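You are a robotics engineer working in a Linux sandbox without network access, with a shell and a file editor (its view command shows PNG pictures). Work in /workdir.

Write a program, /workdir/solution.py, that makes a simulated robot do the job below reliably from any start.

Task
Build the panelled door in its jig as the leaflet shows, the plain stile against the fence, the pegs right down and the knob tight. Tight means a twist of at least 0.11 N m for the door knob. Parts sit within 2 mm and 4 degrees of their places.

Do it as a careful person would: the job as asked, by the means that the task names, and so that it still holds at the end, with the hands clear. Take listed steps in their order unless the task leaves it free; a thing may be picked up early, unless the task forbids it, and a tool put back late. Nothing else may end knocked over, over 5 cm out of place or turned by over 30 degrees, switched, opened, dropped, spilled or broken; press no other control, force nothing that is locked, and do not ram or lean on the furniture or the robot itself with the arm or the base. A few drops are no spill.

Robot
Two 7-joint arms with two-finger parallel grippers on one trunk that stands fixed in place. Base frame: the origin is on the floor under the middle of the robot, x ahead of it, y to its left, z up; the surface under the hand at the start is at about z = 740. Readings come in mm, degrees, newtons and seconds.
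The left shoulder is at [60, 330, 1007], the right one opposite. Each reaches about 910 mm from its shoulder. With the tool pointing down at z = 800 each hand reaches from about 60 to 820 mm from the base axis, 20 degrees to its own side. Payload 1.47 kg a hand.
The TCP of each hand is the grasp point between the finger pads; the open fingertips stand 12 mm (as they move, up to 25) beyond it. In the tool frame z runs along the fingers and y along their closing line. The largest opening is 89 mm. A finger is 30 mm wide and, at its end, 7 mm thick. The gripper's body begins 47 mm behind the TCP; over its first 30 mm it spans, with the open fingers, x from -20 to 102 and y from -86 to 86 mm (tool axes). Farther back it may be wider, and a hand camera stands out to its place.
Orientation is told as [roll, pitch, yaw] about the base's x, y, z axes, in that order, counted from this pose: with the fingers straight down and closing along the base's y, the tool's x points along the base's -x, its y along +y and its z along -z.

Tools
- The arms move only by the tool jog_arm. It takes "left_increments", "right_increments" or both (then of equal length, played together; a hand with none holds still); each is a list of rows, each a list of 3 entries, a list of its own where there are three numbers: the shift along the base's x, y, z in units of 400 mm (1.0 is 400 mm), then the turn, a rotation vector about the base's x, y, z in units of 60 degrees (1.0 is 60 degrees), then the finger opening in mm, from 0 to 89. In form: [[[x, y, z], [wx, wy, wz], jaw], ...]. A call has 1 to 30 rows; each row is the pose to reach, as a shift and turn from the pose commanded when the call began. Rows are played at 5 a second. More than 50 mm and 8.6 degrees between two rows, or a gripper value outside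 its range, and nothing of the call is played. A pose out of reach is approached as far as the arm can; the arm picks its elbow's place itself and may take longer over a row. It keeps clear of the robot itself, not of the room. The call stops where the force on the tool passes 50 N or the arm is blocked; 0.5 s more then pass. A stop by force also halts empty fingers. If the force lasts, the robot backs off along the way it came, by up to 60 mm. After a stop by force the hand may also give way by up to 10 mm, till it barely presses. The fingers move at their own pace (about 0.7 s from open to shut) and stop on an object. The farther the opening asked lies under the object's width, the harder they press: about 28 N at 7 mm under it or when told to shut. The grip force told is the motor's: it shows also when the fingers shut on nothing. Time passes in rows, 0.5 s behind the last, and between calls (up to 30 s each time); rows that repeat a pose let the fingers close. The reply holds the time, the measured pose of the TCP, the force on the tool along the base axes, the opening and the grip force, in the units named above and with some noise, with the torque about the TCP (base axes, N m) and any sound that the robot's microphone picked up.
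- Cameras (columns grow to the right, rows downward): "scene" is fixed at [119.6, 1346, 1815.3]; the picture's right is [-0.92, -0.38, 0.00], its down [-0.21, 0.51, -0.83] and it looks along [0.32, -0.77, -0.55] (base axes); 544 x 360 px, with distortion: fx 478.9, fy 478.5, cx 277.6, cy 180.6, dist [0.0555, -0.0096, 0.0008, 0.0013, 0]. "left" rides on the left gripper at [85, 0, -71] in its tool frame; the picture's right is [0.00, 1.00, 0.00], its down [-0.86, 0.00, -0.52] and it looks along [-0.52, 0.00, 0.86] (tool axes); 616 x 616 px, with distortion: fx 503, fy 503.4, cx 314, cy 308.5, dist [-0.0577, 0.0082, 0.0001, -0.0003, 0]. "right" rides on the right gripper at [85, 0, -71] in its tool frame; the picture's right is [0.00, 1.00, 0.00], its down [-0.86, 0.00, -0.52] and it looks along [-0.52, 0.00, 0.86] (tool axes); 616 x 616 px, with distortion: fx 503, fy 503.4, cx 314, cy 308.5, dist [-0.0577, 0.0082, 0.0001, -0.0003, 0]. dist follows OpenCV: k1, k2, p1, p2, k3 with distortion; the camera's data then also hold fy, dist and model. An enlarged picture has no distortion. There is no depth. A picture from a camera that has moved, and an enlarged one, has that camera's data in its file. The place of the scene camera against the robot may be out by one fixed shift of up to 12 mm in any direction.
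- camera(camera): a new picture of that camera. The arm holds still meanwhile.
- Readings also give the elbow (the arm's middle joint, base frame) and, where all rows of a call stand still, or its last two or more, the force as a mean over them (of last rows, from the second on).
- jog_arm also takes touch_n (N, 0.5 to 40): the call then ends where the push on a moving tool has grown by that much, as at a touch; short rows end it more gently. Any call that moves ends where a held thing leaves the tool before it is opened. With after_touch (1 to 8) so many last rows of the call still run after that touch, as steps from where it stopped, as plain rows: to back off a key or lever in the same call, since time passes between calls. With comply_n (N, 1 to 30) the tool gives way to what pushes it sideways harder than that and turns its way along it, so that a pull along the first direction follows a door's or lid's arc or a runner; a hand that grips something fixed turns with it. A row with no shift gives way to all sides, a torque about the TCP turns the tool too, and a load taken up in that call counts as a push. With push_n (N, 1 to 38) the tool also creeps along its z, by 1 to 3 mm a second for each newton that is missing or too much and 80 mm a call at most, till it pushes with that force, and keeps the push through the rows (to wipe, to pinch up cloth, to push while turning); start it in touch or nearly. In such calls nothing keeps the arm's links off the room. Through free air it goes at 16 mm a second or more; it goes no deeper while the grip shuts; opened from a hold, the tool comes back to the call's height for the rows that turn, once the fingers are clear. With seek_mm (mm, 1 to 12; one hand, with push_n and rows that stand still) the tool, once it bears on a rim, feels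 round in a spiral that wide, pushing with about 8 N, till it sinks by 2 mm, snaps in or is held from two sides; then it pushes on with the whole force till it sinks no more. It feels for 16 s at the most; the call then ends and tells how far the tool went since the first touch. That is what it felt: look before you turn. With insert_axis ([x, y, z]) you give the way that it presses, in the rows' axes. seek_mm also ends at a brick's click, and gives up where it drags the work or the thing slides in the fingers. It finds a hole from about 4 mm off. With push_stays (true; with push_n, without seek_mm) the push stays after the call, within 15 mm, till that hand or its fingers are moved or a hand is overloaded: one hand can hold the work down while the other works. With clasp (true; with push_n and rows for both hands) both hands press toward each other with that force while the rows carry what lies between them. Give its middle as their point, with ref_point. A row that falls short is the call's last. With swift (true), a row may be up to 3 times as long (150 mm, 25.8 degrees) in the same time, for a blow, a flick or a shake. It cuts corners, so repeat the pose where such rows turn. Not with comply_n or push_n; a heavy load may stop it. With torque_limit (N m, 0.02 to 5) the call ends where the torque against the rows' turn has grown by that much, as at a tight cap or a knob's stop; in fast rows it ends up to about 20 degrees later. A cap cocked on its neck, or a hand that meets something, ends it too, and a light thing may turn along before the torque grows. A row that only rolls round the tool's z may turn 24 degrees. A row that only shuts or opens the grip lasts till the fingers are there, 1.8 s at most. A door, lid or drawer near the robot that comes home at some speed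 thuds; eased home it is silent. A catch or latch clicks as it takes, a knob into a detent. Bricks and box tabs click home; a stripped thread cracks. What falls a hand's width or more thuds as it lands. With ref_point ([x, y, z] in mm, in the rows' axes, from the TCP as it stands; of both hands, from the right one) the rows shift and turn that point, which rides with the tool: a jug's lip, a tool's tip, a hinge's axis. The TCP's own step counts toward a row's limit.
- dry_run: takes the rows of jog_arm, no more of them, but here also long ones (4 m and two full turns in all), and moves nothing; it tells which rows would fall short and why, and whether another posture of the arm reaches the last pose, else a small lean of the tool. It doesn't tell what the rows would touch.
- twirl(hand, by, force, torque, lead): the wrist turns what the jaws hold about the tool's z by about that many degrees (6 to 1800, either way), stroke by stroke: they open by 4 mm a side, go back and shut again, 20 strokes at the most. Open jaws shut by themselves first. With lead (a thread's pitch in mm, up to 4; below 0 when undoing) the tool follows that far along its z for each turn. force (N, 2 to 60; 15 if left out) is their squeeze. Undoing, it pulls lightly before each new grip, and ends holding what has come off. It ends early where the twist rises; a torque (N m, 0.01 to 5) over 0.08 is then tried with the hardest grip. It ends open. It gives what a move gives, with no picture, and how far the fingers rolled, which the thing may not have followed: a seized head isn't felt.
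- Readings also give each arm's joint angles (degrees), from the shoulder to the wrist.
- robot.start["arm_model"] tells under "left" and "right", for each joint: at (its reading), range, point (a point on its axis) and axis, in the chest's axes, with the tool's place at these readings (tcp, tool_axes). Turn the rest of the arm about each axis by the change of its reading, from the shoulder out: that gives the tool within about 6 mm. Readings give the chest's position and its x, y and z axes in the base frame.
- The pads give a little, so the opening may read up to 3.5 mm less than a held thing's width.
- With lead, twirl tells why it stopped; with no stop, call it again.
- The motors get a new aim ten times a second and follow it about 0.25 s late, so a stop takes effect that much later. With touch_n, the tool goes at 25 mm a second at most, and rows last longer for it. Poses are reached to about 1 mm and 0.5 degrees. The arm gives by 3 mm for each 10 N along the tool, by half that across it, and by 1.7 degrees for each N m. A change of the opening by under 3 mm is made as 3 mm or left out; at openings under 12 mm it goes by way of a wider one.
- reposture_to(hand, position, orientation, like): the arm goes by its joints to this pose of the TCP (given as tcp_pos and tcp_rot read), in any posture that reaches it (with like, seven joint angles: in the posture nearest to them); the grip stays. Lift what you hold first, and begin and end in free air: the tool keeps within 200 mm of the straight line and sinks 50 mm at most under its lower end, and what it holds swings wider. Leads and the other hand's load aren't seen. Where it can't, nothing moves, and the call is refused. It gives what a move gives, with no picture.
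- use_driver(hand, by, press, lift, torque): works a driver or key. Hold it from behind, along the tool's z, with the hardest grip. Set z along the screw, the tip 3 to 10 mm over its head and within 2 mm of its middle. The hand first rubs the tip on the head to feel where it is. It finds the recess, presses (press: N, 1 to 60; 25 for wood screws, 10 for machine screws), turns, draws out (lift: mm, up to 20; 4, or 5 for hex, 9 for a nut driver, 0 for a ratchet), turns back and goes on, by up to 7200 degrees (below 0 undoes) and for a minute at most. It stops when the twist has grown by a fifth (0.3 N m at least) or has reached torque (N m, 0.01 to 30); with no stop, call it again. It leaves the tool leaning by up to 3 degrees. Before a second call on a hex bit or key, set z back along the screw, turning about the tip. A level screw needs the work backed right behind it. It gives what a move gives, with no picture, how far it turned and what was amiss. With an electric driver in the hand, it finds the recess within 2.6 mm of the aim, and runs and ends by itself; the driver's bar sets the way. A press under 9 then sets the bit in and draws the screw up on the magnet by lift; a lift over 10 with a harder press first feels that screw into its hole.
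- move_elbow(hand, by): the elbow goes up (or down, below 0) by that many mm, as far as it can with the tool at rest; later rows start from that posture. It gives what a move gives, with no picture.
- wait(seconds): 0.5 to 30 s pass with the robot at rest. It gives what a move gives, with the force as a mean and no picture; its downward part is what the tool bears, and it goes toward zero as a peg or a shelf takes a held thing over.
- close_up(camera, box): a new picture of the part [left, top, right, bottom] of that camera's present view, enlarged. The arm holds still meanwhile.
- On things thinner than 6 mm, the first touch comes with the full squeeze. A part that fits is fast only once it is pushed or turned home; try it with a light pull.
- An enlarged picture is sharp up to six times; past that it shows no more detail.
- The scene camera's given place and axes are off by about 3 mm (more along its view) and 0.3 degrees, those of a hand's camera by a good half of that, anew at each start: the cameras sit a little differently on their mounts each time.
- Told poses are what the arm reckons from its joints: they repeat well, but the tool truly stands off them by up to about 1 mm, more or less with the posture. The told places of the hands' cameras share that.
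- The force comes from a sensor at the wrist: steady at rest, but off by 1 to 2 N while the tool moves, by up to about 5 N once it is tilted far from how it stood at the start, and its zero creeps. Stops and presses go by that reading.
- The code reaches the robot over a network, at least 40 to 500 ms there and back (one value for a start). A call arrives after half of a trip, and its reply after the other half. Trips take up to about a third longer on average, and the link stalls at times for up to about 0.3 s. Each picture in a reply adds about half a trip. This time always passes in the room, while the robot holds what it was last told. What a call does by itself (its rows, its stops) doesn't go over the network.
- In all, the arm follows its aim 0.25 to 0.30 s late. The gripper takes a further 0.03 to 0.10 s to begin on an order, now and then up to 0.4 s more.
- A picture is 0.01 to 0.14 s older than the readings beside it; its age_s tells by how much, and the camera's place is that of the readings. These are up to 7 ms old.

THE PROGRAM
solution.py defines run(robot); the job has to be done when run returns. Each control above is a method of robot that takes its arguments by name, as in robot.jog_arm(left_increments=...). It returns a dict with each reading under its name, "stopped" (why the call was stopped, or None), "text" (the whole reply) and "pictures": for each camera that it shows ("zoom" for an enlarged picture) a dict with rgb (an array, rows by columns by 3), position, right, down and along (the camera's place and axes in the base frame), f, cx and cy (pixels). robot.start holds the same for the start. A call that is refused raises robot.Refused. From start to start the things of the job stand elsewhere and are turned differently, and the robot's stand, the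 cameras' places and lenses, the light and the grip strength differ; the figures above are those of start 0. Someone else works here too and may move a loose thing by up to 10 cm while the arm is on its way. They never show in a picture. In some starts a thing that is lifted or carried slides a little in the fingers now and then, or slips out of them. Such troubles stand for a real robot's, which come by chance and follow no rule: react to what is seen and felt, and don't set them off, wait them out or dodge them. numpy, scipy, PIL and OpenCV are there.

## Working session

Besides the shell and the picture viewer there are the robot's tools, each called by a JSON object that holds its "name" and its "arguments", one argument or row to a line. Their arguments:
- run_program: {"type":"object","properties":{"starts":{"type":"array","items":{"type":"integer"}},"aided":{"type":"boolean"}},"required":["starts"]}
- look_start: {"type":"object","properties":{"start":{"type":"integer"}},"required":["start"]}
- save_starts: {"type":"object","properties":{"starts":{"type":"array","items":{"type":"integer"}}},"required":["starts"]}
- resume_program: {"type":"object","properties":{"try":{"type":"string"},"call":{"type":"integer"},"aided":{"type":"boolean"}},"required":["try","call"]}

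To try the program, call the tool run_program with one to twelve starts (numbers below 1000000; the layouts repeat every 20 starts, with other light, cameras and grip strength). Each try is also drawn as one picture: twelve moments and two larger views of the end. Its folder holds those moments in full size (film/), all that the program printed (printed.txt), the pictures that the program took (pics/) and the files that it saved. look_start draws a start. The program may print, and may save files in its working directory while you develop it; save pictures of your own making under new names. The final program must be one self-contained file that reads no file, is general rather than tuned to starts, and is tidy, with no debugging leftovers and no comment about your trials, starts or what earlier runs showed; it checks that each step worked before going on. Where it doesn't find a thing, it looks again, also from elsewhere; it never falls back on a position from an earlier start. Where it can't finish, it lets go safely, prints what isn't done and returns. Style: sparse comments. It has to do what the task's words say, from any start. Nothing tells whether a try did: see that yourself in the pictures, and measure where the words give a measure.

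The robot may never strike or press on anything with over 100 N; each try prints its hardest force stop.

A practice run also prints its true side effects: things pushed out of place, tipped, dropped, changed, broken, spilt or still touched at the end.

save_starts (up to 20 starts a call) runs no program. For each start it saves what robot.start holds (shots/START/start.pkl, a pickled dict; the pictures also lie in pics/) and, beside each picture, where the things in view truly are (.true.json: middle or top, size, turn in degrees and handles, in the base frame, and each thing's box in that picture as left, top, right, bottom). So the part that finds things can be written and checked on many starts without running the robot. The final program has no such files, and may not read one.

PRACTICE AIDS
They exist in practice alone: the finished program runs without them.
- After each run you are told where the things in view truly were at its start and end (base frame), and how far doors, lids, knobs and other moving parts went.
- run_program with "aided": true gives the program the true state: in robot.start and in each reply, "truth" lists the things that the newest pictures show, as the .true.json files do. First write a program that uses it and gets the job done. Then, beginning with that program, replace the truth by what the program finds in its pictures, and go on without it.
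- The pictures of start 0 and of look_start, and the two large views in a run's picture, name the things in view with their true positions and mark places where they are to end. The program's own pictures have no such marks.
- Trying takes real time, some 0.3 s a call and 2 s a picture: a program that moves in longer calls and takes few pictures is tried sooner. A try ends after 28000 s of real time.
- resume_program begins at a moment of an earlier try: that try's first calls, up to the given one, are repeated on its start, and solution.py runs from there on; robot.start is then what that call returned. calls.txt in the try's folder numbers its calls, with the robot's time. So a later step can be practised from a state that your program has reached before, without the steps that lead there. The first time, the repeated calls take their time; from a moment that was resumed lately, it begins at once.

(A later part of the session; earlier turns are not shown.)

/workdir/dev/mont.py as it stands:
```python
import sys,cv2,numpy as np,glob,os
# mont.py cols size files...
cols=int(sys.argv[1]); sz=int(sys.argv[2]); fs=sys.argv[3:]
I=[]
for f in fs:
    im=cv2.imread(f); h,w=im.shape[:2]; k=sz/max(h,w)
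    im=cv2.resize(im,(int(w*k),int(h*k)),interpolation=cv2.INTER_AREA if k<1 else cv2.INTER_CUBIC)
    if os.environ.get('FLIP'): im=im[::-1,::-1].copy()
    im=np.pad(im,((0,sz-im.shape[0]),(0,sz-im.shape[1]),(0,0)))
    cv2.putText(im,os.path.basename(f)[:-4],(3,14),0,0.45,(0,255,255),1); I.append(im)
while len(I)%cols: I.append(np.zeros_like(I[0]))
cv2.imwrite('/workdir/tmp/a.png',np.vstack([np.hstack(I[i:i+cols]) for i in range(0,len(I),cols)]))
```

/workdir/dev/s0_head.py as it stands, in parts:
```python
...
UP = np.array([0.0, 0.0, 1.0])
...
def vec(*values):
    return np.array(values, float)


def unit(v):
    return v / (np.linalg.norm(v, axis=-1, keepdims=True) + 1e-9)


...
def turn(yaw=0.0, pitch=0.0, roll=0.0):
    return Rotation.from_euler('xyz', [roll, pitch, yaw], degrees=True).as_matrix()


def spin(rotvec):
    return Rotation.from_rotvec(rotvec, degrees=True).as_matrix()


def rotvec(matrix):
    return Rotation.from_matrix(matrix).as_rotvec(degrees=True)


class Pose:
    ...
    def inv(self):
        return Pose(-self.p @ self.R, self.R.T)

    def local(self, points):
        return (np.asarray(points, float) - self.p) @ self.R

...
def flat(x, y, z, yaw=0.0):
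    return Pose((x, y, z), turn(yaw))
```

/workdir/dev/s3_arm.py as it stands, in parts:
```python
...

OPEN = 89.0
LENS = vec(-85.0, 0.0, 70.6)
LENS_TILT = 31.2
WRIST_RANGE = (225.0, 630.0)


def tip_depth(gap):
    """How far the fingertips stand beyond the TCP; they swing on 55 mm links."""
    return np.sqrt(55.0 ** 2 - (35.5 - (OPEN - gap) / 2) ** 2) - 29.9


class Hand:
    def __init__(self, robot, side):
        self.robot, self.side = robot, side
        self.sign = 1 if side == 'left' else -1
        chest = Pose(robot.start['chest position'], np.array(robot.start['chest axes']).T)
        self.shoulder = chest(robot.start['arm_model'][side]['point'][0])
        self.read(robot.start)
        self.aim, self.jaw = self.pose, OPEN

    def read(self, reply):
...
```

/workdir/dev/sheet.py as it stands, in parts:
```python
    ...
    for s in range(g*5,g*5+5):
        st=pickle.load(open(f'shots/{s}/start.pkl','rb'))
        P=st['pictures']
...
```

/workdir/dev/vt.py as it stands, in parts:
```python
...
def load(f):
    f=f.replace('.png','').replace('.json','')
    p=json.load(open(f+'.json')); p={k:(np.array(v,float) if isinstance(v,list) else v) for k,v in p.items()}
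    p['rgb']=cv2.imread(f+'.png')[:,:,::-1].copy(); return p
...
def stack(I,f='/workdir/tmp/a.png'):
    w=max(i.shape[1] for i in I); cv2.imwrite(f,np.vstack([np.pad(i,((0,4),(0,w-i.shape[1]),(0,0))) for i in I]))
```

{"name": "run_program", "arguments": {
  "starts": [21,22,23,26,27,30,31,32,34,36,37,39],
  "aided": true
}}

```text
start 21: the program ran to its end; ended at 39 s after 20 calls; force stops 0; side effects: none; picture: runs/009_start21/film.png
truly, at the start (base frame, mm): plain stile middle [441.0, 111.0, 749.0], turned -179.0 degrees; knob stile middle [508.0, -320.0, 755.0], turned -8.0 degrees; muntin middle [513.0, -574.0, 749.0], turned -6.0 degrees; door rail middle [568.0, 183.0, 749.0], turned -99.0 degrees; door panel middle [565.0, 282.0, 748.0], turned 1.0 degrees; door rail middle [333.0, -197.0, 749.0], turned 180.0 degrees; door panel middle [442.0, -454.0, 748.0], turned -10.0 degrees; walnut peg middle [372.0, 383.0, 760.0], turned -36.0 degrees; walnut peg middle [380.0, 270.0, 764.0], turned -90.0 degrees; walnut peg middle [380.0, 230.0, 764.0], turned -90.0 degrees; walnut peg middle [380.0, 190.0, 764.0], turned -90.0 degrees; door knob middle [320.0, -369.0, 754.0], turned 135.0 degrees; leaflet middle [776.0, -180.0, 873.0], turned -95.0 degrees
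truly, at the end (base frame, mm): plain stile middle [441.0, 111.0, 749.0], turned -179.0 degrees; knob stile middle [508.0, -320.0, 755.0], turned -8.0 degrees; muntin middle [513.0, -574.0, 749.0], turned -6.0 degrees; door rail middle [568.0, 183.0, 749.0], turned -99.0 degrees; door panel middle [565.0, 282.0, 748.0], turned 1.0 degrees; door rail middle [333.0, -197.0, 749.0], turned 180.0 degrees; door panel middle [442.0, -454.0, 748.0], turned -10.0 degrees; walnut peg middle [372.0, 383.0, 760.0], turned -36.0 degrees; door knob middle [320.0, -369.0, 754.0], turned 135.0 degrees

start 22: the program ran to its end; ended at 59 s after 22 calls; force stops 0; side effects: none; picture: runs/009_start22/film.png
truly, at the start (base frame, mm): plain stile middle [620.0, 257.0, 749.0], turned -179.0 degrees; knob stile middle [578.0, -153.0, 755.0], turned -6.0 degrees; muntin middle [659.0, -420.0, 749.0], turned 179.0 degrees; door rail middle [613.0, 352.0, 749.0], turned 81.0 degrees; door panel middle [687.0, 480.0, 748.0], turned 166.0 degrees; door rail middle [654.0, -234.0, 749.0], turned -92.0 degrees; door panel middle [640.0, -316.0, 748.0], turned 0.0 degrees; walnut peg middle [556.0, 537.0, 760.0], turned -125.0 degrees; walnut peg middle [480.0, 420.0, 764.0], turned -90.0 degrees; walnut peg middle [480.0, 380.0, 764.0], turned -90.0 degrees; walnut peg middle [480.0, 340.0, 764.0], turned -90.0 degrees; door knob middle [490.0, -267.0, 754.0], turned 59.0 degrees
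truly, at the end (base frame, mm): plain stile middle [620.0, 257.0, 749.0], turned -179.0 degrees; knob stile middle [578.0, -153.0, 755.0], turned -6.0 degrees; muntin middle [659.0, -420.0, 749.0], turned 179.0 degrees; door rail middle [613.0, 352.0, 749.0], turned 81.0 degrees; door panel middle [687.0, 480.0, 748.0], turned 166.0 degrees; door rail middle [654.0, -234.0, 749.0], turned -92.0 degrees; door panel middle [640.0, -316.0, 748.0], turned 0.0 degrees; walnut peg middle [556.0, 537.0, 760.0], turned -125.0 degrees; walnut peg middle [480.0, 420.0, 764.0], turned -90.0 degrees; walnut peg middle [480.0, 380.0, 764.0], turned -90.0 degrees; walnut peg middle [480.0, 340.0, 764.0], turned -90.0 degrees; door knob middle [490.0, -267.0, 754.0], turned 59.0 degrees

start 23: the program ran to its end; ended at 50 s after 22 calls; force stops 0; side effects: none; picture: runs/009_start23/film.png
truly, at the start (base frame, mm): plain stile middle [390.0, 200.0, 749.0], turned 179.0 degrees; knob stile middle [433.0, -242.0, 755.0], turned -3.0 degrees; muntin middle [473.0, -437.0, 749.0], turned 174.0 degrees; door rail middle [558.0, 302.0, 749.0], turned -103.0 degrees; door panel middle [505.0, 413.0, 748.0], turned 10.0 degrees; door rail middle [483.0, -540.0, 749.0], turned 104.0 degrees; door panel middle [485.0, -341.0, 748.0], turned 176.0 degrees; walnut peg middle [269.0, 364.0, 760.0], turned -128.0 degrees; walnut peg middle [359.0, 381.0, 760.0], turned -47.0 degrees; walnut peg middle [330.0, 330.0, 764.0], turned -90.0 degrees; walnut peg middle [381.0, 277.0, 760.0], turned 4.0 degrees; leaflet middle [734.0, -134.0, 873.0], turned -83.0 degrees
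truly, at the end (base frame, mm): plain stile middle [390.0, 200.0, 749.0], turned 179.0 degrees; knob stile middle [433.0, -242.0, 755.0], turned -3.0 degrees; muntin middle [473.0, -437.0, 749.0], turned 174.0 degrees; door rail middle [558.0, 302.0, 749.0], turned -103.0 degrees; door panel middle [505.0, 413.0, 748.0], turned 10.0 degrees; door rail middle [483.0, -540.0, 749.0], turned 104.0 degrees; door panel middle [485.0, -341.0, 748.0], turned 176.0 degrees; walnut peg middle [269.0, 364.0, 760.0], turned -128.0 degrees; walnut peg middle [359.0, 381.0, 760.0], turned -47.0 degrees; walnut peg middle [330.0, 330.0, 764.0], turned -90.0 degrees; walnut peg middle [381.0, 277.0, 760.0], turned 4.0 degrees; door knob middle [339.0, -350.0, 754.0], turned 38.0 degrees

start 26: the program ran to its end; ended at 42 s after 20 calls; force stops 0; side effects: none; picture: runs/009_start26/film.png
truly, at the start (base frame, mm): plain stile middle [478.0, 208.0, 749.0], turned -4.0 degrees; knob stile middle [490.0, -178.0, 755.0], turned 179.0 degrees; muntin middle [654.0, -495.0, 749.0], turned 178.0 degrees; door rail middle [570.0, 308.0, 749.0], turned 109.0 degrees; door panel middle [601.0, 473.0, 748.0], turned 80.0 degrees; door rail middle [521.0, -288.0, 749.0], turned -86.0 degrees; door panel middle [500.0, -369.0, 748.0], turned -2.0 degrees; walnut peg middle [481.0, 528.0, 760.0], turned -83.0 degrees; walnut peg middle [526.0, 475.0, 760.0], turned -114.0 degrees; walnut peg middle [380.0, 330.0, 764.0], turned -90.0 degrees; walnut peg middle [380.0, 290.0, 764.0], turned -90.0 degrees; door knob middle [466.0, -229.0, 754.0], turned -177.0 degrees
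truly, at the end (base frame, mm): plain stile middle [478.0, 208.0, 749.0], turned -4.0 degrees; knob stile middle [490.0, -178.0, 755.0], turned 179.0 degrees; muntin middle [654.0, -495.0, 749.0], turned 178.0 degrees; door rail middle [570.0, 308.0, 749.0], turned 109.0 degrees; door panel middle [601.0, 473.0, 748.0], turned 80.0 degrees; door rail middle [521.0, -288.0, 749.0], turned -86.0 degrees; door panel middle [500.0, -369.0, 748.0], turned -2.0 degrees; walnut peg middle [481.0, 528.0, 760.0], turned -83.0 degrees; walnut peg middle [526.0, 475.0, 760.0], turned -114.0 degrees; walnut peg middle [380.0, 330.0, 764.0], turned -90.0 degrees; walnut peg middle [380.0, 290.0, 764.0], turned -90.0 degrees; door knob middle [466.0, -229.0, 754.0], turned -177.0 degrees

start 27: the program ran to its end; ended at 43 s after 20 calls; force stops 0; side effects: none; picture: runs/009_start27/film.png
truly, at the start (base frame, mm): plain stile middle [496.0, 276.0, 749.0], turned 0.0 degrees; knob stile middle [619.0, -176.0, 755.0], turned -1.0 degrees; muntin middle [515.0, -370.0, 749.0], turned 4.0 degrees; door rail middle [512.0, 338.0, 749.0], turned 91.0 degrees; door panel middle [584.0, 447.0, 748.0], turned 25.0 degrees; door rail middle [625.0, -455.0, 749.0], turned 80.0 degrees; door panel middle [610.0, -251.0, 748.0], turned -3.0 degrees; walnut peg middle [463.0, 410.0, 760.0], turned -88.0 degrees; walnut peg middle [380.0, 380.0, 764.0], turned -90.0 degrees; walnut peg middle [380.0, 340.0, 764.0], turned -90.0 degrees; door knob middle [390.0, -195.0, 754.0], turned 139.0 degrees
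truly, at the end (base frame, mm): plain stile middle [496.0, 276.0, 749.0], turned 0.0 degrees; knob stile middle [619.0, -176.0, 755.0], turned -1.0 degrees; muntin middle [515.0, -370.0, 749.0], turned 4.0 degrees; door rail middle [512.0, 338.0, 749.0], turned 91.0 degrees; door panel middle [584.0, 447.0, 748.0], turned 25.0 degrees; door rail middle [625.0, -455.0, 749.0], turned 80.0 degrees; door panel middle [610.0, -251.0, 748.0], turned -3.0 degrees; door knob middle [390.0, -195.0, 754.0], turned 139.0 degrees

start 30: the program ran to its end; ended at 41 s after 20 calls; force stops 0; side effects: none; picture: runs/009_start30/film.png
truly, at the start (base frame, mm): plain stile middle [660.0, 153.0, 749.0], turned 3.0 degrees; knob stile middle [614.0, -248.0, 755.0], turned 1.0 degrees; door rail middle [669.0, 230.0, 749.0], turned 93.0 degrees; door panel middle [659.0, 378.0, 748.0], turned -70.0 degrees; door rail middle [679.0, -324.0, 749.0], turned -82.0 degrees; door panel middle [695.0, -408.0, 748.0], turned -3.0 degrees; walnut peg middle [542.0, 391.0, 760.0], turned -160.0 degrees; walnut peg middle [530.0, 320.0, 764.0], turned -90.0 degrees; walnut peg middle [530.0, 280.0, 764.0], turned -90.0 degrees; walnut peg middle [516.0, 207.0, 760.0], turned 46.0 degrees; door knob middle [516.0, -324.0, 754.0], turned -70.0 degrees
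truly, at the end (base frame, mm): plain stile middle [660.0, 153.0, 749.0], turned 3.0 degrees; knob stile middle [614.0, -248.0, 755.0], turned 1.0 degrees; muntin middle [595.0, -545.0, 749.0], turned 142.0 degrees; door rail middle [669.0, 230.0, 749.0], turned 93.0 degrees; door panel middle [659.0, 378.0, 748.0], turned -70.0 degrees; door rail middle [679.0, -324.0, 749.0], turned -82.0 degrees; door panel middle [695.0, -408.0, 748.0], turned -3.0 degrees; walnut peg middle [542.0, 391.0, 760.0], turned -160.0 degrees; walnut peg middle [530.0, 320.0, 764.0], turned -90.0 degrees; walnut peg middle [530.0, 280.0, 764.0], turned -90.0 degrees; walnut peg middle [516.0, 207.0, 760.0], turned 46.0 degrees; door knob middle [516.0, -324.0, 754.0], turned -70.0 degrees

start 31: the program ran to its end; ended at 55 s after 22 calls; force stops 0; side effects: none; picture: runs/009_start31/film.png
truly, at the start (base frame, mm): plain stile middle [597.0, 270.0, 749.0], turned 2.0 degrees; knob stile middle [604.0, -156.0, 755.0], turned 1.0 degrees; muntin middle [604.0, -420.0, 749.0], turned 87.0 degrees; door rail middle [657.0, 343.0, 749.0], turned 91.0 degrees; door panel middle [692.0, 457.0, 748.0], turned 151.0 degrees; door rail middle [572.0, -249.0, 749.0], turned -95.0 degrees; door panel middle [790.0, -305.0, 748.0], turned -178.0 degrees; walnut peg middle [565.0, 510.0, 760.0], turned 6.0 degrees; walnut peg middle [480.0, 420.0, 764.0], turned -90.0 degrees; walnut peg middle [480.0, 380.0, 764.0], turned -90.0 degrees; walnut peg middle [480.0, 340.0, 764.0], turned -90.0 degrees; door knob middle [439.0, -287.0, 754.0], turned 74.0 degrees
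truly, at the end (base frame, mm): plain stile middle [597.0, 270.0, 749.0], turned 2.0 degrees; knob stile middle [604.0, -156.0, 755.0], turned 1.0 degrees; muntin middle [604.0, -420.0, 749.0], turned 87.0 degrees; door rail middle [657.0, 343.0, 749.0], turned 91.0 degrees; door panel middle [692.0, 457.0, 748.0], turned 151.0 degrees; door rail middle [572.0, -249.0, 749.0], turned -95.0 degrees; door panel middle [790.0, -305.0, 748.0], turned -178.0 degrees; walnut peg middle [565.0, 510.0, 760.0], turned 6.0 degrees; door knob middle [439.0, -287.0, 754.0], turned 74.0 degrees

start 32: the program ran to its end; ended at 51 s after 22 calls; force stops 0; side effects: none; picture: runs/009_start32/film.png
truly, at the start (base frame, mm): plain stile middle [541.0, 310.0, 749.0], turned -3.0 degrees; knob stile middle [559.0, -130.0, 755.0], turned -162.0 degrees; muntin middle [639.0, -381.0, 749.0], turned 41.0 degrees; door rail middle [632.0, 380.0, 749.0], turned -87.0 degrees; door panel middle [644.0, 549.0, 748.0], turned 43.0 degrees; door rail middle [382.0, 69.0, 749.0], turned 177.0 degrees; door panel middle [597.0, -255.0, 748.0], turned -3.0 degrees; walnut peg middle [602.0, 426.0, 760.0], turned 158.0 degrees; walnut peg middle [430.0, 470.0, 764.0], turned -90.0 degrees; walnut peg middle [430.0, 430.0, 764.0], turned -90.0 degrees; walnut peg middle [430.0, 390.0, 764.0], turned -90.0 degrees; door knob middle [422.0, -255.0, 754.0], turned -119.0 degrees
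truly, at the end (base frame, mm): plain stile middle [541.0, 310.0, 749.0], turned -3.0 degrees; knob stile middle [559.0, -130.0, 755.0], turned -162.0 degrees; muntin middle [639.0, -381.0, 749.0], turned 41.0 degrees; door rail middle [632.0, 380.0, 749.0], turned -87.0 degrees; door panel middle [644.0, 549.0, 748.0], turned 43.0 degrees; door rail middle [382.0, 69.0, 749.0], turned 177.0 degrees; door panel middle [597.0, -255.0, 748.0], turned -3.0 degrees; walnut peg middle [602.0, 426.0, 760.0], turned 158.0 degrees; walnut peg middle [430.0, 470.0, 764.0], turned -90.0 degrees; walnut peg middle [430.0, 430.0, 764.0], turned -90.0 degrees; walnut peg middle [430.0, 390.0, 764.0], turned -90.0 degrees; door knob middle [422.0, -255.0, 754.0], turned -119.0 degrees

start 34: the program ran to its end; ended at 40 s after 20 calls; force stops 0; side effects: none; picture: runs/009_start34/film.png
truly, at the start (base frame, mm): plain stile middle [551.0, 320.0, 749.0], turned 0.0 degrees; knob stile middle [535.0, -118.0, 755.0], turned 4.0 degrees; muntin middle [556.0, -405.0, 749.0], turned -39.0 degrees; door rail middle [562.0, 396.0, 749.0], turned 98.0 degrees; door panel middle [587.0, 540.0, 748.0], turned 143.0 degrees; door rail middle [535.0, -185.0, 749.0], turned -90.0 degrees; door panel middle [540.0, -266.0, 748.0], turned 0.0 degrees; walnut peg middle [343.0, 592.0, 760.0], turned -166.0 degrees; walnut peg middle [380.0, 470.0, 764.0], turned -90.0 degrees; walnut peg middle [380.0, 430.0, 764.0], turned -90.0 degrees; walnut peg middle [380.0, 390.0, 764.0], turned -90.0 degrees; door knob middle [340.0, -276.0, 754.0], turned 7.0 degrees; leaflet middle [824.0, 159.0, 873.0], turned -81.0 degrees
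truly, at the end (base frame, mm): plain stile middle [551.0, 320.0, 749.0], turned 0.0 degrees; knob stile middle [535.0, -118.0, 755.0], turned 4.0 degrees; muntin middle [556.0, -405.0, 749.0], turned -39.0 degrees; door rail middle [562.0, 396.0, 749.0], turned 98.0 degrees; door panel middle [587.0, 540.0, 748.0], turned 143.0 degrees; door rail middle [535.0, -185.0, 749.0], turned -90.0 degrees; door panel middle [540.0, -266.0, 748.0], turned 0.0 degrees; door knob middle [340.0, -276.0, 754.0], turned 7.0 degrees

start 36: the program ran to its end; ended at 41 s after 20 calls; force stops 0; side effects: none; picture: runs/009_start36/film.png
truly, at the start (base frame, mm): plain stile middle [478.0, 206.0, 749.0], turned 2.0 degrees; knob stile middle [544.0, -197.0, 755.0], turned 0.0 degrees; muntin middle [579.0, -489.0, 749.0], turned 138.0 degrees; door rail middle [522.0, 288.0, 749.0], turned 98.0 degrees; door panel middle [530.0, 396.0, 748.0], turned -13.0 degrees; door rail middle [544.0, -263.0, 749.0], turned -86.0 degrees; door panel middle [531.0, -362.0, 748.0], turned 4.0 degrees; walnut peg middle [380.0, 410.0, 764.0], turned -90.0 degrees; walnut peg middle [380.0, 370.0, 764.0], turned -90.0 degrees; walnut peg middle [380.0, 330.0, 764.0], turned -90.0 degrees; walnut peg middle [380.0, 290.0, 764.0], turned -90.0 degrees; door knob middle [334.0, -219.0, 754.0], turned -114.0 degrees; leaflet middle [774.0, 135.0, 873.0], turned -84.0 degrees
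truly, at the end (base frame, mm): plain stile middle [478.0, 206.0, 749.0], turned 2.0 degrees; knob stile middle [544.0, -197.0, 755.0], turned 0.0 degrees; muntin middle [579.0, -489.0, 749.0], turned 138.0 degrees; door rail middle [522.0, 288.0, 749.0], turned 98.0 degrees; door panel middle [530.0, 396.0, 748.0], turned -13.0 degrees; door rail middle [544.0, -263.0, 749.0], turned -86.0 degrees; door panel middle [531.0, -362.0, 748.0], turned 4.0 degrees; walnut peg middle [380.0, 290.0, 764.0], turned -90.0 degrees; door knob middle [334.0, -219.0, 754.0], turned -114.0 degrees

start 37: the program ran to its end; ended at 38 s after 20 calls; force stops 0; side effects: none; picture: runs/009_start37/film.png
truly, at the start (base frame, mm): plain stile middle [643.0, 214.0, 749.0], turned -180.0 degrees; knob stile middle [690.0, -213.0, 755.0], turned 2.0 degrees; muntin middle [692.0, -497.0, 749.0], turned -154.0 degrees; door rail middle [476.0, 447.0, 749.0], turned -169.0 degrees; door panel middle [792.0, 340.0, 748.0], turned 169.0 degrees; door rail middle [592.0, -283.0, 749.0], turned -82.0 degrees; door panel middle [703.0, -369.0, 748.0], turned 4.0 degrees; walnut peg middle [530.0, 370.0, 764.0], turned -90.0 degrees; walnut peg middle [530.0, 330.0, 764.0], turned -90.0 degrees; walnut peg middle [530.0, 290.0, 764.0], turned -90.0 degrees; door knob middle [544.0, -358.0, 754.0], turned -8.0 degrees
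truly, at the end (base frame, mm): plain stile middle [643.0, 214.0, 749.0], turned -180.0 degrees; knob stile middle [690.0, -213.0, 755.0], turned 2.0 degrees; muntin middle [692.0, -497.0, 749.0], turned -154.0 degrees; door rail middle [476.0, 447.0, 749.0], turned -169.0 degrees; door panel middle [792.0, 340.0, 748.0], turned 169.0 degrees; door rail middle [592.0, -283.0, 749.0], turned -82.0 degrees; door panel middle [703.0, -369.0, 748.0], turned 4.0 degrees; door knob middle [544.0, -358.0, 754.0], turned -8.0 degrees

start 39: the program ran to its end; ended at 39 s after 20 calls; force stops 0; side effects: none; picture: runs/009_start39/film.png
truly, at the start (base frame, mm): plain stile middle [604.0, 254.0, 749.0], turned -8.0 degrees; knob stile middle [595.0, -156.0, 755.0], turned -2.0 degrees; muntin middle [560.0, -467.0, 749.0], turned 5.0 degrees; door rail middle [620.0, 335.0, 749.0], turned 90.0 degrees; door panel middle [671.0, 456.0, 748.0], turned 160.0 degrees; door rail middle [589.0, -231.0, 749.0], turned 83.0 degrees; door panel middle [573.0, -328.0, 748.0], turned -4.0 degrees; walnut peg middle [449.0, 519.0, 760.0], turned -62.0 degrees; walnut peg middle [485.0, 456.0, 745.0], turned 38.0 degrees; walnut peg middle [430.0, 380.0, 764.0], turned -90.0 degrees; walnut peg middle [367.0, 264.0, 760.0], turned 23.0 degrees; door knob middle [412.0, -160.0, 754.0], turned -160.0 degrees; leaflet middle [867.0, -43.0, 873.0], turned -87.0 degrees
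truly, at the end (base frame, mm): plain stile middle [604.0, 254.0, 749.0], turned -8.0 degrees; knob stile middle [595.0, -156.0, 755.0], turned -2.0 degrees; muntin middle [560.0, -467.0, 749.0], turned 5.0 degrees; door panel middle [671.0, 456.0, 748.0], turned 160.0 degrees; door rail middle [589.0, -231.0, 749.0], turned 83.0 degrees; door panel middle [573.0, -328.0, 748.0], turned -4.0 degrees; walnut peg middle [367.0, 264.0, 760.0], turned 23.0 degrees; door knob middle [412.0, -160.0, 754.0], turned -160.0 degrees
```

```bash
cd /workdir; ls runs
```

```text
002_start1
003_start1
004_start8
005_start8
006_start8
007_start8
008_start0
009_start21
009_start22
009_start23
009_start26
009_start27
009_start30
009_start31
009_start32
009_start34
009_start36
009_start37
009_start39
```

```bash
cd /workdir
cat > dev/s1_shapes.py <<'E'
# ---------------------------------------------------------------- shapes

HOLE = 5.3
BOARD = 12.0


class Shape:
    """Boxes (x0, x1, y0, y1, z0, z1), with points along the edges of their top faces."""

    def __init__(self, wood, boxes, holes=(), edged=None, pitch=3.0):
        self.wood, self.holes = wood, holes
        self.boxes = np.array(boxes, float).reshape(-1, 3, 2)
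        rows = []
        for box in self.boxes[:edged]:
            for axis, end in itertools.product((0, 1), (0, 1)):
                low, high = box[1 - axis]
                out = np.eye(3)[axis] * (2 * end - 1)
                for s in np.linspace(low + 2.5, high - 2.5, int((high - low - 5) / pitch) + 2):
                    point = vec(s, s, box[2, 1])
                    point[axis] = box[axis, end]
                    if not (self.contains(point + 0.3 * (out - UP)) or self.contains(point + 0.3 * (UP - out))):
                        rows.append((*point, *out, box[2, 1] - box[2, 0]))
        for x, y, z in holes:
            for a in np.arange(16) * np.pi / 8:
                radial = vec(np.cos(a), np.sin(a), 0)
                rows.append((*(vec(x, y, z) + HOLE * radial), *-radial, 0.0))
        rows = np.array(rows)
        self.points, self.normals, self.drops = rows[:, :3], rows[:, 3:6], rows[:, 6]
        self.low, self.high = self.boxes[:, :, 0].min(0), self.boxes[:, :, 1].max(0)

    def contains(self, point):
        return bool(((self.boxes[:, :, 0] < point) & (point < self.boxes[:, :, 1])).all(1).any())


class Turned:
    """A body of revolution about z, in convex pieces of (height, radius) rings."""
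    wood = 'walnut'

    def __init__(self, pieces, boxes):
        a = np.arange(32) * np.pi / 16
        self.pieces = [np.vstack([np.c_[r * np.cos(a), r * np.sin(a), z + 0 * a] for z, r in piece])
                       for piece in pieces]
        self.boxes = np.array(boxes, float).reshape(-1, 3, 2)
        self.low, self.high = self.boxes[:, :, 0].min(0), self.boxes[:, :, 1].max(0)


STILE = Shape('oak', [(-130, 130, -18, 18, 0, 18)], [(-109, -5, 18), (109, -5, 18)])
SHAPES = {
    'plain stile': STILE,
    'knob stile': STILE,
    'rail': Shape('oak', [(-62, 62, -20, 20, 0, 18), (-89, 89, -13, 11, 6, 12), (-68, 68, 11, 20, 6, 12)],
                  [(-75, -1, 12), (75, -1, 12)]),
    'muntin': Shape('oak', [(-89.5, 89.5, -16, 16, 0, 18), (-96, 96, -9, 9, 6, 12)]),
    'panel': Shape('pine', [(-96, 96, -29, 29, 6.5, 11), (-89.5, 89.5, -22.5, 22.5, 0, 11.5),
                            (-82, 82, -15, 15, 0, 16)], edged=1),
    'rack': Shape('oak', [(-82, 82, -20, 20, 0, 18)]),
    # The jig's origin is on the board, in the middle of the fence's inner face; x points to the fence.
    'jig': Shape('fence', [(0, 22, -155, 155, 0, 9), (-36, 0, 135, 155, 0, 9), (-36, 0, -155, -135, 0, 9),
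                           (-26, 0, 131, 135, 0, 9), (-26, 0, -135, -131, 0, 9),
                           (-248, 22, -155, 155, -BOARD, 0)], edged=5),
    'peg': Turned([[(0, 3), (3, 5), (37, 5), (40, 3)]], [(-5, 5, -5, 5, 0, 40)]),
    'knob': Turned([[(12, 7), (17.5, 15), (23, 15), (25.5, 10.5), (27, 2)], [(0, 10), (3, 10), (7, 7)],
                    [(7, 7), (12, 7)]], [(-14, 14, -14, 14, 14, 27), (-10, 10, -10, 10, 0, 14)]),
}


class Thing:
    def __init__(self, kind, pose, fit=0.0):
        self.kind, self.pose, self.fit = kind, pose, fit
        self.shape = SHAPES[kind]
        self.built = False

    @property
    def middle(self):
        return self.pose((self.shape.low + self.shape.high) / 2)

    def __repr__(self):
        return '%s %r' % (self.kind, self.pose)


def corners(box):
    return np.array(list(itertools.product(*box)))


def finger_boxes(gap):
    """Each finger's plate, rib and links, in the hand's frame."""
    tip, inner = -tip_depth(gap), gap / 2
    boxes = []
    for side in (1, -1):
        for half, thick, z0, z1 in ((16, 7.5, 0, 40), (8, 13.5, 8, 40), (14, 19, 38, 48), (8, 33, 48, 58)):
            boxes.append([(-half, half), sorted((side * inner, side * (inner + thick))), (tip + z0, tip + z1)])
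    return np.array(boxes, float)


def hidden(eye, points, things):
    """Which points have one of the things between themselves and the eye."""
    covered = np.zeros(len(points), bool)
    for thing in things:
        start, end = thing.pose.local(eye), thing.pose.local(points)
        ray = end - start
        ray[np.abs(ray) < 1e-6] = 1e-6
        for box in thing.shape.boxes:
            a, b = (box[:, 0] + 0.2 - start) / ray, (box[:, 1] - 0.2 - start) / ray
            covered |= np.maximum(np.minimum(a, b).max(1), 0) < np.minimum(np.maximum(a, b).min(1), 1)
    return covered


E
cat > dev/s2_vision.py <<'E'
# ---------------------------------------------------------------- pictures and edge fitting

class View:
    """One picture of a hand's camera. mount corrects the told place of the camera."""

    def __init__(self, picture, hand_pose, gap, mount=None):
        self.image = np.asarray(picture['rgb'], np.float32)
        self.size = vec(*self.image.shape[1::-1])
        axes = np.column_stack([picture['right'], picture['down'], picture['along']])
        self.told = Pose(picture['position'], Rotation.from_matrix(axes).as_matrix())
        self.focal = vec(picture['f'], picture.get('fy', picture['f']))
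        self.centre = vec(picture['cx'], picture['cy'])
        self.dist = np.array(picture['dist'], float) if 'dist' in picture else np.zeros(5)
        self.gap = gap
        self.hand = self.told * CAMERA.inv()
        self.correct(mount or Pose())

    def correct(self, mount):
        self.camera = self.told * mount
        self.eye = self.camera.p
        self.fingers = np.zeros(self.image.shape[:2], np.uint8)
        for box in finger_boxes(self.gap):
            hull = cv2.convexHull(self.project(self.hand(corners(box))).round().astype(np.int32))
            cv2.fillConvexPoly(self.fingers, hull, 1)
        self.fingers = cv2.dilate(self.fingers, np.ones((13, 13), np.uint8))

    def project(self, points):
        q = self.camera.local(points)
        xy = np.clip(q[..., :2] / np.maximum(q[..., 2:], 1.0), -1.6, 1.6)
        x, y = xy[..., 0], xy[..., 1]
        k1, k2, p1, p2, k3 = self.dist
        r2 = x * x + y * y
        gain = 1 + r2 * (k1 + r2 * (k2 + r2 * k3))
        bent = np.stack([x * gain + 2 * p1 * x * y + p2 * (r2 + 2 * x * x),
                         y * gain + p1 * (r2 + 2 * y * y) + 2 * p2 * x * y], -1)
        return bent * self.focal + self.centre

    def on_plane(self, pixels, z):
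        plain = ((np.asarray(pixels, float) - self.centre) / self.focal).reshape(-1, 1, 2)
        xy = cv2.undistortPoints(plain, np.eye(3), self.dist).reshape(-1, 2)
        rays = np.c_[xy, np.ones(len(xy))] @ self.camera.R.T
        return self.eye + rays * ((z - self.eye[2]) / np.minimum(rays[:, 2], -1e-3))[:, None]

    def shows(self, pixels, border=4):
        inside = ((pixels > border) & (pixels < self.size - 1 - border)).all(-1)
        u, v = np.moveaxis(np.clip(pixels, 0, self.size - 1).astype(int), -1, 0)
        return inside & (self.fingers[v, u] == 0)

    def sample(self, pixels, image=None):
        image = self.image if image is None else image
        grid = np.atleast_3d(pixels).astype(np.float32) if pixels.ndim == 3 else pixels[:, None].astype(np.float32)
        values = cv2.remap(image, grid[..., 0], grid[..., 1], cv2.INTER_LINEAR, borderMode=cv2.BORDER_REPLICATE)
        return values if pixels.ndim == 3 else values[:, 0]

    def scale(self, point):
        """Pixels to the millimetre at that point."""
        return self.focal[0] / max(self.camera.local(point)[2], 20.0)

    def find_edges(self, pixels, normals, span, inner=None):
        """Along each normal, the offset to the clearest step away from the inner colour, and its height."""
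        steps = np.arange(-np.ceil(span) - 3, np.ceil(span) + 3.1, 0.5)
        along = normals[:, ::-1] * (1, -1)
        lines = pixels[:, None] + steps[None, :, None] * normals[:, None]
        profile = sum(self.sample(lines + t * along[:, None]) for t in (-1.5, -0.5, 0.5, 1.5)) / 4
        if inner is None:
            inner = np.median(profile[:, :5].mean(1), 0)
        slope = gaussian_filter1d(profile, 1.6, axis=1, order=1, mode='nearest') * 2
        beyond = profile[:, np.minimum(np.arange(len(steps)) + 5, len(steps) - 1)]
        before = profile[:, np.maximum(np.arange(len(steps)) - 5, 0)]
        away = unit(beyond - inner)
        # Light changes the inner colour's brightness but hardly its hue.
        unlike = np.linalg.norm(unit(before) - unit(inner), axis=-1)
        response = np.maximum((slope * away).sum(-1), 0) / (1 + (unlike / 0.2) ** 2)
        best = (response * np.exp(-0.4 * (steps / span) ** 2) * (np.abs(steps) <= span)).argmax(1)
        rows = np.arange(len(pixels))
        signal = (slope * unit(beyond - before)[rows, best][:, None]).sum(-1)
        for _ in range(2):
            best = np.clip(best, 2, len(steps) - 3)
            best = best + np.stack([signal[rows, best + k] for k in (-1, 0, 1)]).argmax(0) - 1
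        a, b, c = (signal[rows, best + k] for k in (-1, 0, 1))
        offset = steps[best] + 0.5 * np.clip((a - c) / np.minimum(2 * (a - 2 * b + c), -1e-6), -1, 1)
        contrast = np.where((b >= a) & (b >= c), response[rows, best], 0)
        return offset, contrast / (np.linalg.norm(before[rows, best], axis=-1) + 60)


def outline(view, thing, pose, others, fine):
    """The thing's visible edge points in the room, with their pixels and outward normals."""
    shape = thing.shape
    if isinstance(shape, Turned):
        hulls = []
        for piece in shape.pieces:
            ring = pose(piece)
            ring = ring[cv2.convexHull(view.project(ring).astype(np.float32), returnPoints=False)[:, 0]]
            hulls.append((ring, view.project(ring)))
        points, normals = [], []
        for ring, flat_ring in hulls:
            sides = np.roll(flat_ring, -1, 0) - flat_ring
            run = np.r_[0, np.cumsum(np.linalg.norm(sides, axis=1))]
            spots = np.linspace(0, run[-1], 48, endpoint=False) + 1e-3
            i = np.searchsorted(run, spots) - 1
            f = ((spots - run[i]) / (run[i + 1] - run[i]))[:, None]
            for point, normal in zip(ring[i] * (1 - f) + np.roll(ring, -1, 0)[i] * f, unit(sides[i])[:, ::-1] * (1, -1)):
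                probe = tuple(view.project(point) + 2 * normal)
                if all(cv2.pointPolygonTest(h.astype(np.float32), probe, False) < 0 for _, h in hulls):
                    points.append(point)
                    normals.append(normal)
        points, normals = np.array(points), np.array(normals)
        pixels = view.project(points)
        keep = ~hidden(view.eye, points, others)
    else:
        points, out = pose(shape.points), shape.normals @ pose.R.T
        pixels = view.project(points)
        along = unit(view.project(points + 0.5 * np.cross(pose.R[:, 2], out)) - pixels)
        normals = along[:, ::-1] * (1, -1)
        normals *= np.sign(((view.project(points + 0.5 * out) - pixels) * normals).sum(1))[:, None]
        flank = ((view.project(points - shape.drops[:, None] * pose.R[:, 2]) - pixels) * normals).sum(1)
        flank /= view.scale(pose.p)
        # A narrow strip of side face beyond an edge would be taken for the edge.
        keep = (flank < 0.25) | (fine & (flank > 3.0))
        probes = points - 0.6 * out + 0.4 * pose.R[:, 2]
        keep &= ~hidden(view.eye, probes, others + [Thing(thing.kind, pose)])
    keep &= view.shows(pixels) & view.shows(pixels + 4 * normals)
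    return points[keep], pixels[keep], normals[keep]


def solve(rows, offsets, weights, prior, drift, width):
    """Robust least squares for a step, with a prior that pulls the drift back to zero."""
    step = np.zeros(rows.shape[1])
    for softness in (3, 2, 1.4, 1, 1):
        w = weights / (1 + ((offsets - rows @ step) / (softness * width)) ** 2) ** 2
        normal = (rows * w[:, None]).T @ rows + np.diag(prior ** -2.0)
        step = np.linalg.solve(normal, rows.T @ (w * offsets) - drift / prior ** 2)
    return step


def sensitivity(view, points, normals, pivot):
    """How far each edge pixel moves along its normal for a shift (mm) or a turn (degrees) about pivot."""
    base = view.project(points)
    shift = np.stack([((view.project(points + 0.1 * e) - base) * normals).sum(1) * 10 for e in np.eye(3)], 1)
    return np.c_[shift, np.radians(np.cross(points - pivot, shift))]


LEVEL = vec(30, 30, 0.05, 0.005, 0.005, 20)
FREE = vec(30, 30, 6, 4, 4, 20)


def refine(thing, views, others=(), prior=LEVEL, spans=(5, 3, 1.6, 1.0, 1.0), frame=np.eye(3)):
    """Fits the thing's pose to the edges in the views. Sets its fit: the share of its edges that were found."""
    others = [t for t in others if t is not thing]
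    drift = np.zeros(6)
    thing.fit = thing.seen = 0.0
    for span in spans:
        pivot, rows, offsets, weights, widths = thing.middle, [], [], [], []
        for view in views:
            points, pixels, normals = outline(view, thing, thing.pose, others, span < 1.5)
            if len(points) < 6:
                continue
            scale = view.scale(pivot)
            inner = np.median(view.sample(pixels - (span * scale + 2) * normals * 0.7), 0)
            offset, contrast = view.find_edges(pixels, normals, max(span * scale, 1.5), inner)
            rows.append(sensitivity(view, points, normals, pivot) / scale)
            offsets.append(offset / scale)
            weights.append(np.clip((contrast - 0.015) / 0.05, 0, 1))
            widths.append(np.full(len(points), max(0.25, 0.4 / scale)))
        if not rows:
            return thing
        rows, offsets, weights, widths = map(np.concatenate, (rows, offsets, weights, widths))
        rows = np.c_[rows[:, :3] @ frame, rows[:, 3:] @ frame]
        step = solve(rows, offsets, weights * 0.2 / widths ** 2, prior, drift, widths + max(span - 1.2, 0) / 3)
        drift += step
        R = spin(frame @ step[3:])
        thing.pose = Pose(pivot + frame @ step[:3] + R @ (thing.pose.p - pivot), R @ thing.pose.R)
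    found = (weights > 0.15) & (np.abs(offsets - rows @ step) < 2.2 * widths)
    thing.fit, thing.seen = float(found.mean()), len(found) / len(views)
    return thing


E
cat > dev/build.sh <<'E'
#!/bin/bash
cd /workdir; cat dev/s[0-9]*.py > dev/all.py; cat dev/all.py "$@" > solution.py
E
chmod +x dev/build.sh
python3 - <<'E'
s=open('/workdir/dev/s3_arm.py').read()
a=s.index('OPEN = 89.0'); b=s.index('WRIST_RANGE'); c=s.index('def tip_depth'); d=s.index('class Hand')
tip=s[c:d]
open('/workdir/dev/s3_arm.py','w').write(s[:a]+s[b:c]+s[d:])
h=open('/workdir/dev/s0_head.py').read()
h+='''OPEN = 89.0
LENS = vec(-85.0, 0.0, 70.6)
LENS_TILT = 31.2
CAMERA = Pose(LENS, turn(0, -LENS_TILT) @ np.array([[0, 1, 0], [1, 0, 0], [0, 0, -1.0]]))


'''+tip
open('/workdir/dev/s0_head.py','w').write(h)
E
dev/build.sh; cat > dev/data.py <<'E'
import sys,glob,pickle,json; sys.path.insert(0,'/workdir/dev')
from all import *
np.set_printoptions(suppress=True,precision=2,linewidth=200)
def surveys():
    for f in sorted(glob.glob('/workdir/runs/00[89]_start*/survey.pkl')):
        yield int(f.split('start')[1].split('/')[0]),pickle.load(open(f,'rb'))
def truth_things(truths):
    seen={}
    for tr in truths:
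        for t in tr or []: seen[(t['name'],tuple(t['centre']))]=t
    out=[]
    for t in seen.values():
        n=t['name'].replace('door ','').replace('walnut ','')
        if n=='leaflet': continue
        yaw=t['yaw']+(-90 if n=='rail' else 0); c=t['centre']
        th=Thing(n,flat(c[0],c[1],t['foot_top_z'][0],yaw))
        if n=='peg' and t['tilt']>45: R=turn(yaw,90); th.pose=Pose(vec(*c)-R@vec(0,0,20),R)
        out.append(th)
    return out
def draw(view,things,k=1,others=()):
    im=cv2.resize(view.image.astype(np.uint8),None,fx=k,fy=k,interpolation=cv2.INTER_CUBIC)[:,:,::-1].copy()
    for t in things:
        _,px,_=outline(view,t,t.pose,[o for o in others if o is not t],True)
        for u,v in (px+0.5)*k-0.5: cv2.circle(im,(int(round(u*8)),int(round(v*8))),8,(255,0,255),-1,cv2.LINE_AA,3)
        u,v=view.project(t.middle)*k
        if len(px): cv2.putText(im,'%s %.2f'%(t.kind,t.fit),(int(u)-30,int(v)),0,0.4,(255,255,0),1)
    return im
E
cat > tmp/t.py <<'E'
from data import *
import collections
S=collections.defaultdict(list)
for s,sv in surveys():
    T=truth_things([x['truth'] for x in sv])
    for x in sv:
        v=View(x['pic'],None,x['gap']); im=cv2.GaussianBlur(v.image,(0,0),1)+2
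        f=np.stack([np.log(im[...,0]/im[...,1]),np.log(im[...,2]/im[...,1]),np.log(im[...,1])],-1)
        g=f[f[...,0]<-0.15]; ref=np.median(g[g[:,1]<0.02],0); S['green'].append(ref)
        for t in T:
            hi=t.shape.high; pts=t.pose(np.c_[np.random.uniform(-.5,.5,(30,2))*hi[:2]*(1 if t.kind!='peg' else .3),np.full(30,hi[2]-(3 if t.kind=='peg' else 0))]); px=v.project(pts)
            if v.shows(px).all(): S[t.kind].append(np.median(v.sample(px,f),0)-ref)
        if x['tag']=='jig':
            ys=[t for t in T if 'stile' in t.kind]; c=vec(np.mean([t.pose.p[0] for t in ys]),np.mean([t.pose.p[1] for t in ys]),752)
            px=v.project(c+np.c_[np.random.uniform(-30,30,(30,2)),np.zeros(30)])
            if v.shows(px).all(): S['board'].append(np.median(v.sample(px,f),0)-ref)
for k,a in S.items():
    a=np.array(a); print(k,len(a),*[np.percentile(a[:,i],[1,10,50,90,99]) for i in range(3)])
E
PYTHONPATH=dev python3 tmp/t.py
```

```text
Traceback (most recent call last):
  File "/workdir/tmp/t.py", line 1, in <module>
    from data import *
  File "/workdir/dev/data.py", line 2, in <module>
    from all import *
  File "/workdir/dev/all.py", line 9, in <module>
    import cv2
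ModuleNotFoundError: No module named 'cv2'
```

```bash
cd /workdir; echo $PYTHONPATH; cat > dev/py <<'E'
#!/bin/bash
cd /workdir; PYTHONPATH=/workdir/dev:$PYTHONPATH OMP_NUM_THREADS=1 OPENBLAS_NUM_THREADS=1 python3 "$@"
E
chmod +x dev/py; dev/py tmp/t.py
```

```text
green 104 [-0.3  -0.24 -0.2  -0.17 -0.16] [-0.35 -0.32 -0.27 -0.24 -0.17] [4.42 4.51 4.66 4.85 4.91]
plain stile 33 [0.48 0.49 0.5  0.52 0.54] [-0.27 -0.26 -0.25 -0.24 -0.24] [0.07 0.14 0.23 0.32 0.52]
rail 70 [0.49 0.49 0.5  0.53 0.53] [-0.28 -0.27 -0.25 -0.23 -0.2 ] [-0.01  0.12  0.22  0.31  0.34]
panel 56 [0.21 0.27 0.33 0.36 0.37] [-0.05 -0.03 -0.01  0.01  0.03] [0.47 0.55 0.62 0.7  0.72]
peg 119 [-0.03  0.52  0.57  0.6   0.64] [-0.17 -0.1  -0.04 -0.01  0.02] [-0.97 -0.64 -0.51 -0.41  0.02]
knob stile 36 [0.5  0.51 0.53 0.55 0.56] [-0.29 -0.28 -0.26 -0.24 -0.23] [-0.12 -0.02  0.11  0.18  0.26]
muntin 22 [0.49 0.49 0.5  0.52 0.53] [-0.27 -0.27 -0.26 -0.25 -0.25] [0.1  0.17 0.23 0.27 0.29]
board 25 [0.38 0.39 0.4  0.44 0.46] [0.04 0.06 0.1  0.12 0.13] [-0.48 -0.35 -0.26 -0.19 -0.17]
knob 28 [0.54 0.54 0.56 0.58 0.59] [-0.04 -0.04 -0.02 -0.    0.  ] [-0.95 -0.77 -0.52 -0.43 -0.39]
```

```bash
cd /workdir; cat >> dev/s2_vision.py <<'E'
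# The open left-hand finger's outline as its camera sees it: ends of straight edges, in the hand's frame.
FINGER_EDGES = np.array([[(-15.1, 47.6, -11.1), (-15.1, 50.8, -11.1)], [(-9.0, 44.4, -11.0), (10.0, 44.4, -11.0)],
                         [(15.0, 44.4, -6.0), (15.0, 44.4, 14.0)], [(-16.0, 51.9, -7.0), (-16.0, 51.9, 2.0)]])


def finger_outline(view):
    f = np.linspace(0, 1, 12)[:, None]
    points, normals = [], []
    for side in (1, -1):
        centre = view.project(view.hand(vec(0, 48 * side, 5)))
        for a, b in FINGER_EDGES * (1, side, 1):
            line = view.hand(a * (1 - f) + b * f)
            pixels = view.project(line)
            normal = unit(pixels[-1] - pixels[0])[::-1] * (1, -1)
            points.append(line)
            normals.append(np.tile(normal * np.sign((pixels[5] - centre) @ normal), (len(f), 1)))
    return np.vstack(points), np.vstack(normals)


def find_mount(views):
    """How the camera truly sits against its told place, from where it sees its own open fingers."""
    drift, share = np.zeros(6), 0.0
    for span in (16, 10, 5, 2.5, 2):
        rows, offsets, weights = [], [], []
        for view in views:
            points, normals = finger_outline(view)
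            pixels = view.project(points)
            inner = np.median(view.sample(pixels - (span + 2) * normals), 0)
            offset, contrast = view.find_edges(pixels, normals, span, inner)
            row = -sensitivity(view, points, normals, view.eye)
            rows.append(np.c_[row[:, :3] @ view.told.R, row[:, 3:] @ view.told.R])
            offsets.append(offset)
            weights.append(np.clip((contrast - 0.02) / 0.08, 0, 1))
        rows, offsets, weights = map(np.concatenate, (rows, offsets, weights))
        step = solve(rows, offsets, weights * 0.3 / len(views), vec(1.2, 1.2, 1.2, 0.08, 0.08, 0.08), drift, span / 3)
        drift += step
        share = np.mean((np.abs(offsets - rows @ step) < 1) & (weights > 0.2))
        for view in views:
            view.correct(Pose(drift[:3], spin(drift[3:])))
    return Pose(drift[:3], spin(drift[3:])), share


E
dev/build.sh; cat > tmp/t.py <<'E'
from data import *
import all as A
sets=[]
for s,sv in surveys():
    for h in ('left','right'): sets.append([x['pic'] for x in sv if x['side']==h][:3])
for s in range(1,20):
    st=pickle.load(open(f'shots/{s}/start.pkl','rb'))
    for h in ('left','right'): sets.append([st['pictures'][h]])
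for it in range(4):
    M=[];res=[];sh=[]
    for ps in sets:
        V=[View(p,None,88.8) for p in ps]; m,share=find_mount(V); M.append(np.r_[m.p,rotvec(m.R)]); sh.append(share)
        for v in V:
            pts,n=finger_outline(v); px=v.project(pts); o,c=v.find_edges(px,n,3,np.median(v.sample(px-4*n),0)); res.append(np.where(c>0.05,o,np.nan))
    M=np.array(M); res=np.nanmedian(np.array(res),0)
    print('mean',M.mean(0),'sd',M.std(0),'share',np.percentile(sh,[0,10,50])); print(res.reshape(8,12).mean(1))
    v=View(sets[0][0],None,88.8); pts,n=finger_outline(v); p0=v.project(pts); mm=M.mean(0)
    v.correct(Pose(mm[:3],spin(mm[3:]))); tot=(res+((v.project(pts)-p0)*n).sum(1)).reshape(2,4,12).mean(0); v.correct(Pose())
    for k in range(4):
        co=np.polyfit(np.linspace(0,1,12),tot[k],1)
        for e,f in enumerate((0,1)):
            P=pts[k*12+f*11]; t=pts[k*12+11]-pts[k*12]; d=unit(np.cross(t,P-v.eye))
            g=(v.project(P+0.1*d)-v.project(P))@n[k*12]*10
            A.FINGER_EDGES[k,e]+=v.hand.R.T@d*np.polyval(co,f)/g
print(repr(A.FINGER_EDGES))
E
dev/py tmp/t.py
```

```text
mean [-0.13 -0.44  0.21  0.   -0.    0.  ] sd [0.93 1.15 1.85 0.01 0.01 0.02] share [0.5  0.5  0.59]
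[ 0.07 -0.15 -1.71 -1.04 -0.02 -0.06 -1.4  -1.46]
mean [-0.14  0.02  0.06  0.   -0.    0.  ] sd [0.97 1.17 2.09 0.01 0.01 0.03] share [0.79 0.96 0.99]
[ 0.09 -0.05 -0.01 -0.04  0.02 -0.1   0.   -0.08]
mean [-0.14  0.   -0.    0.    0.    0.01] sd [0.97 1.17 2.1  0.01 0.01 0.04] share [0.77 0.96 0.99]
[ 0.05  0.01 -0.02  0.01 -0.03 -0.04  0.01 -0.04]
mean [-0.14  0.    0.    0.    0.    0.01] sd [0.97 1.17 2.1  0.01 0.01 0.04] share [0.78 0.96 0.99]
[ 0.04  0.02 -0.01  0.02 -0.04 -0.02  0.02 -0.03]
array([[[-14.76,  47.6 , -10.81],
        [-14.76,  50.8 , -10.81]],

       [[ -9.  ,  44.62, -10.88],
        [ 10.  ,  44.64, -10.87]],

       [[ 14.9 ,  44.63,  -6.  ],
        [ 14.9 ,  44.62,  14.  ]],

       [[-15.76,  51.58,  -7.  ],
        [-15.77,  51.59,   2.  ]]])
```

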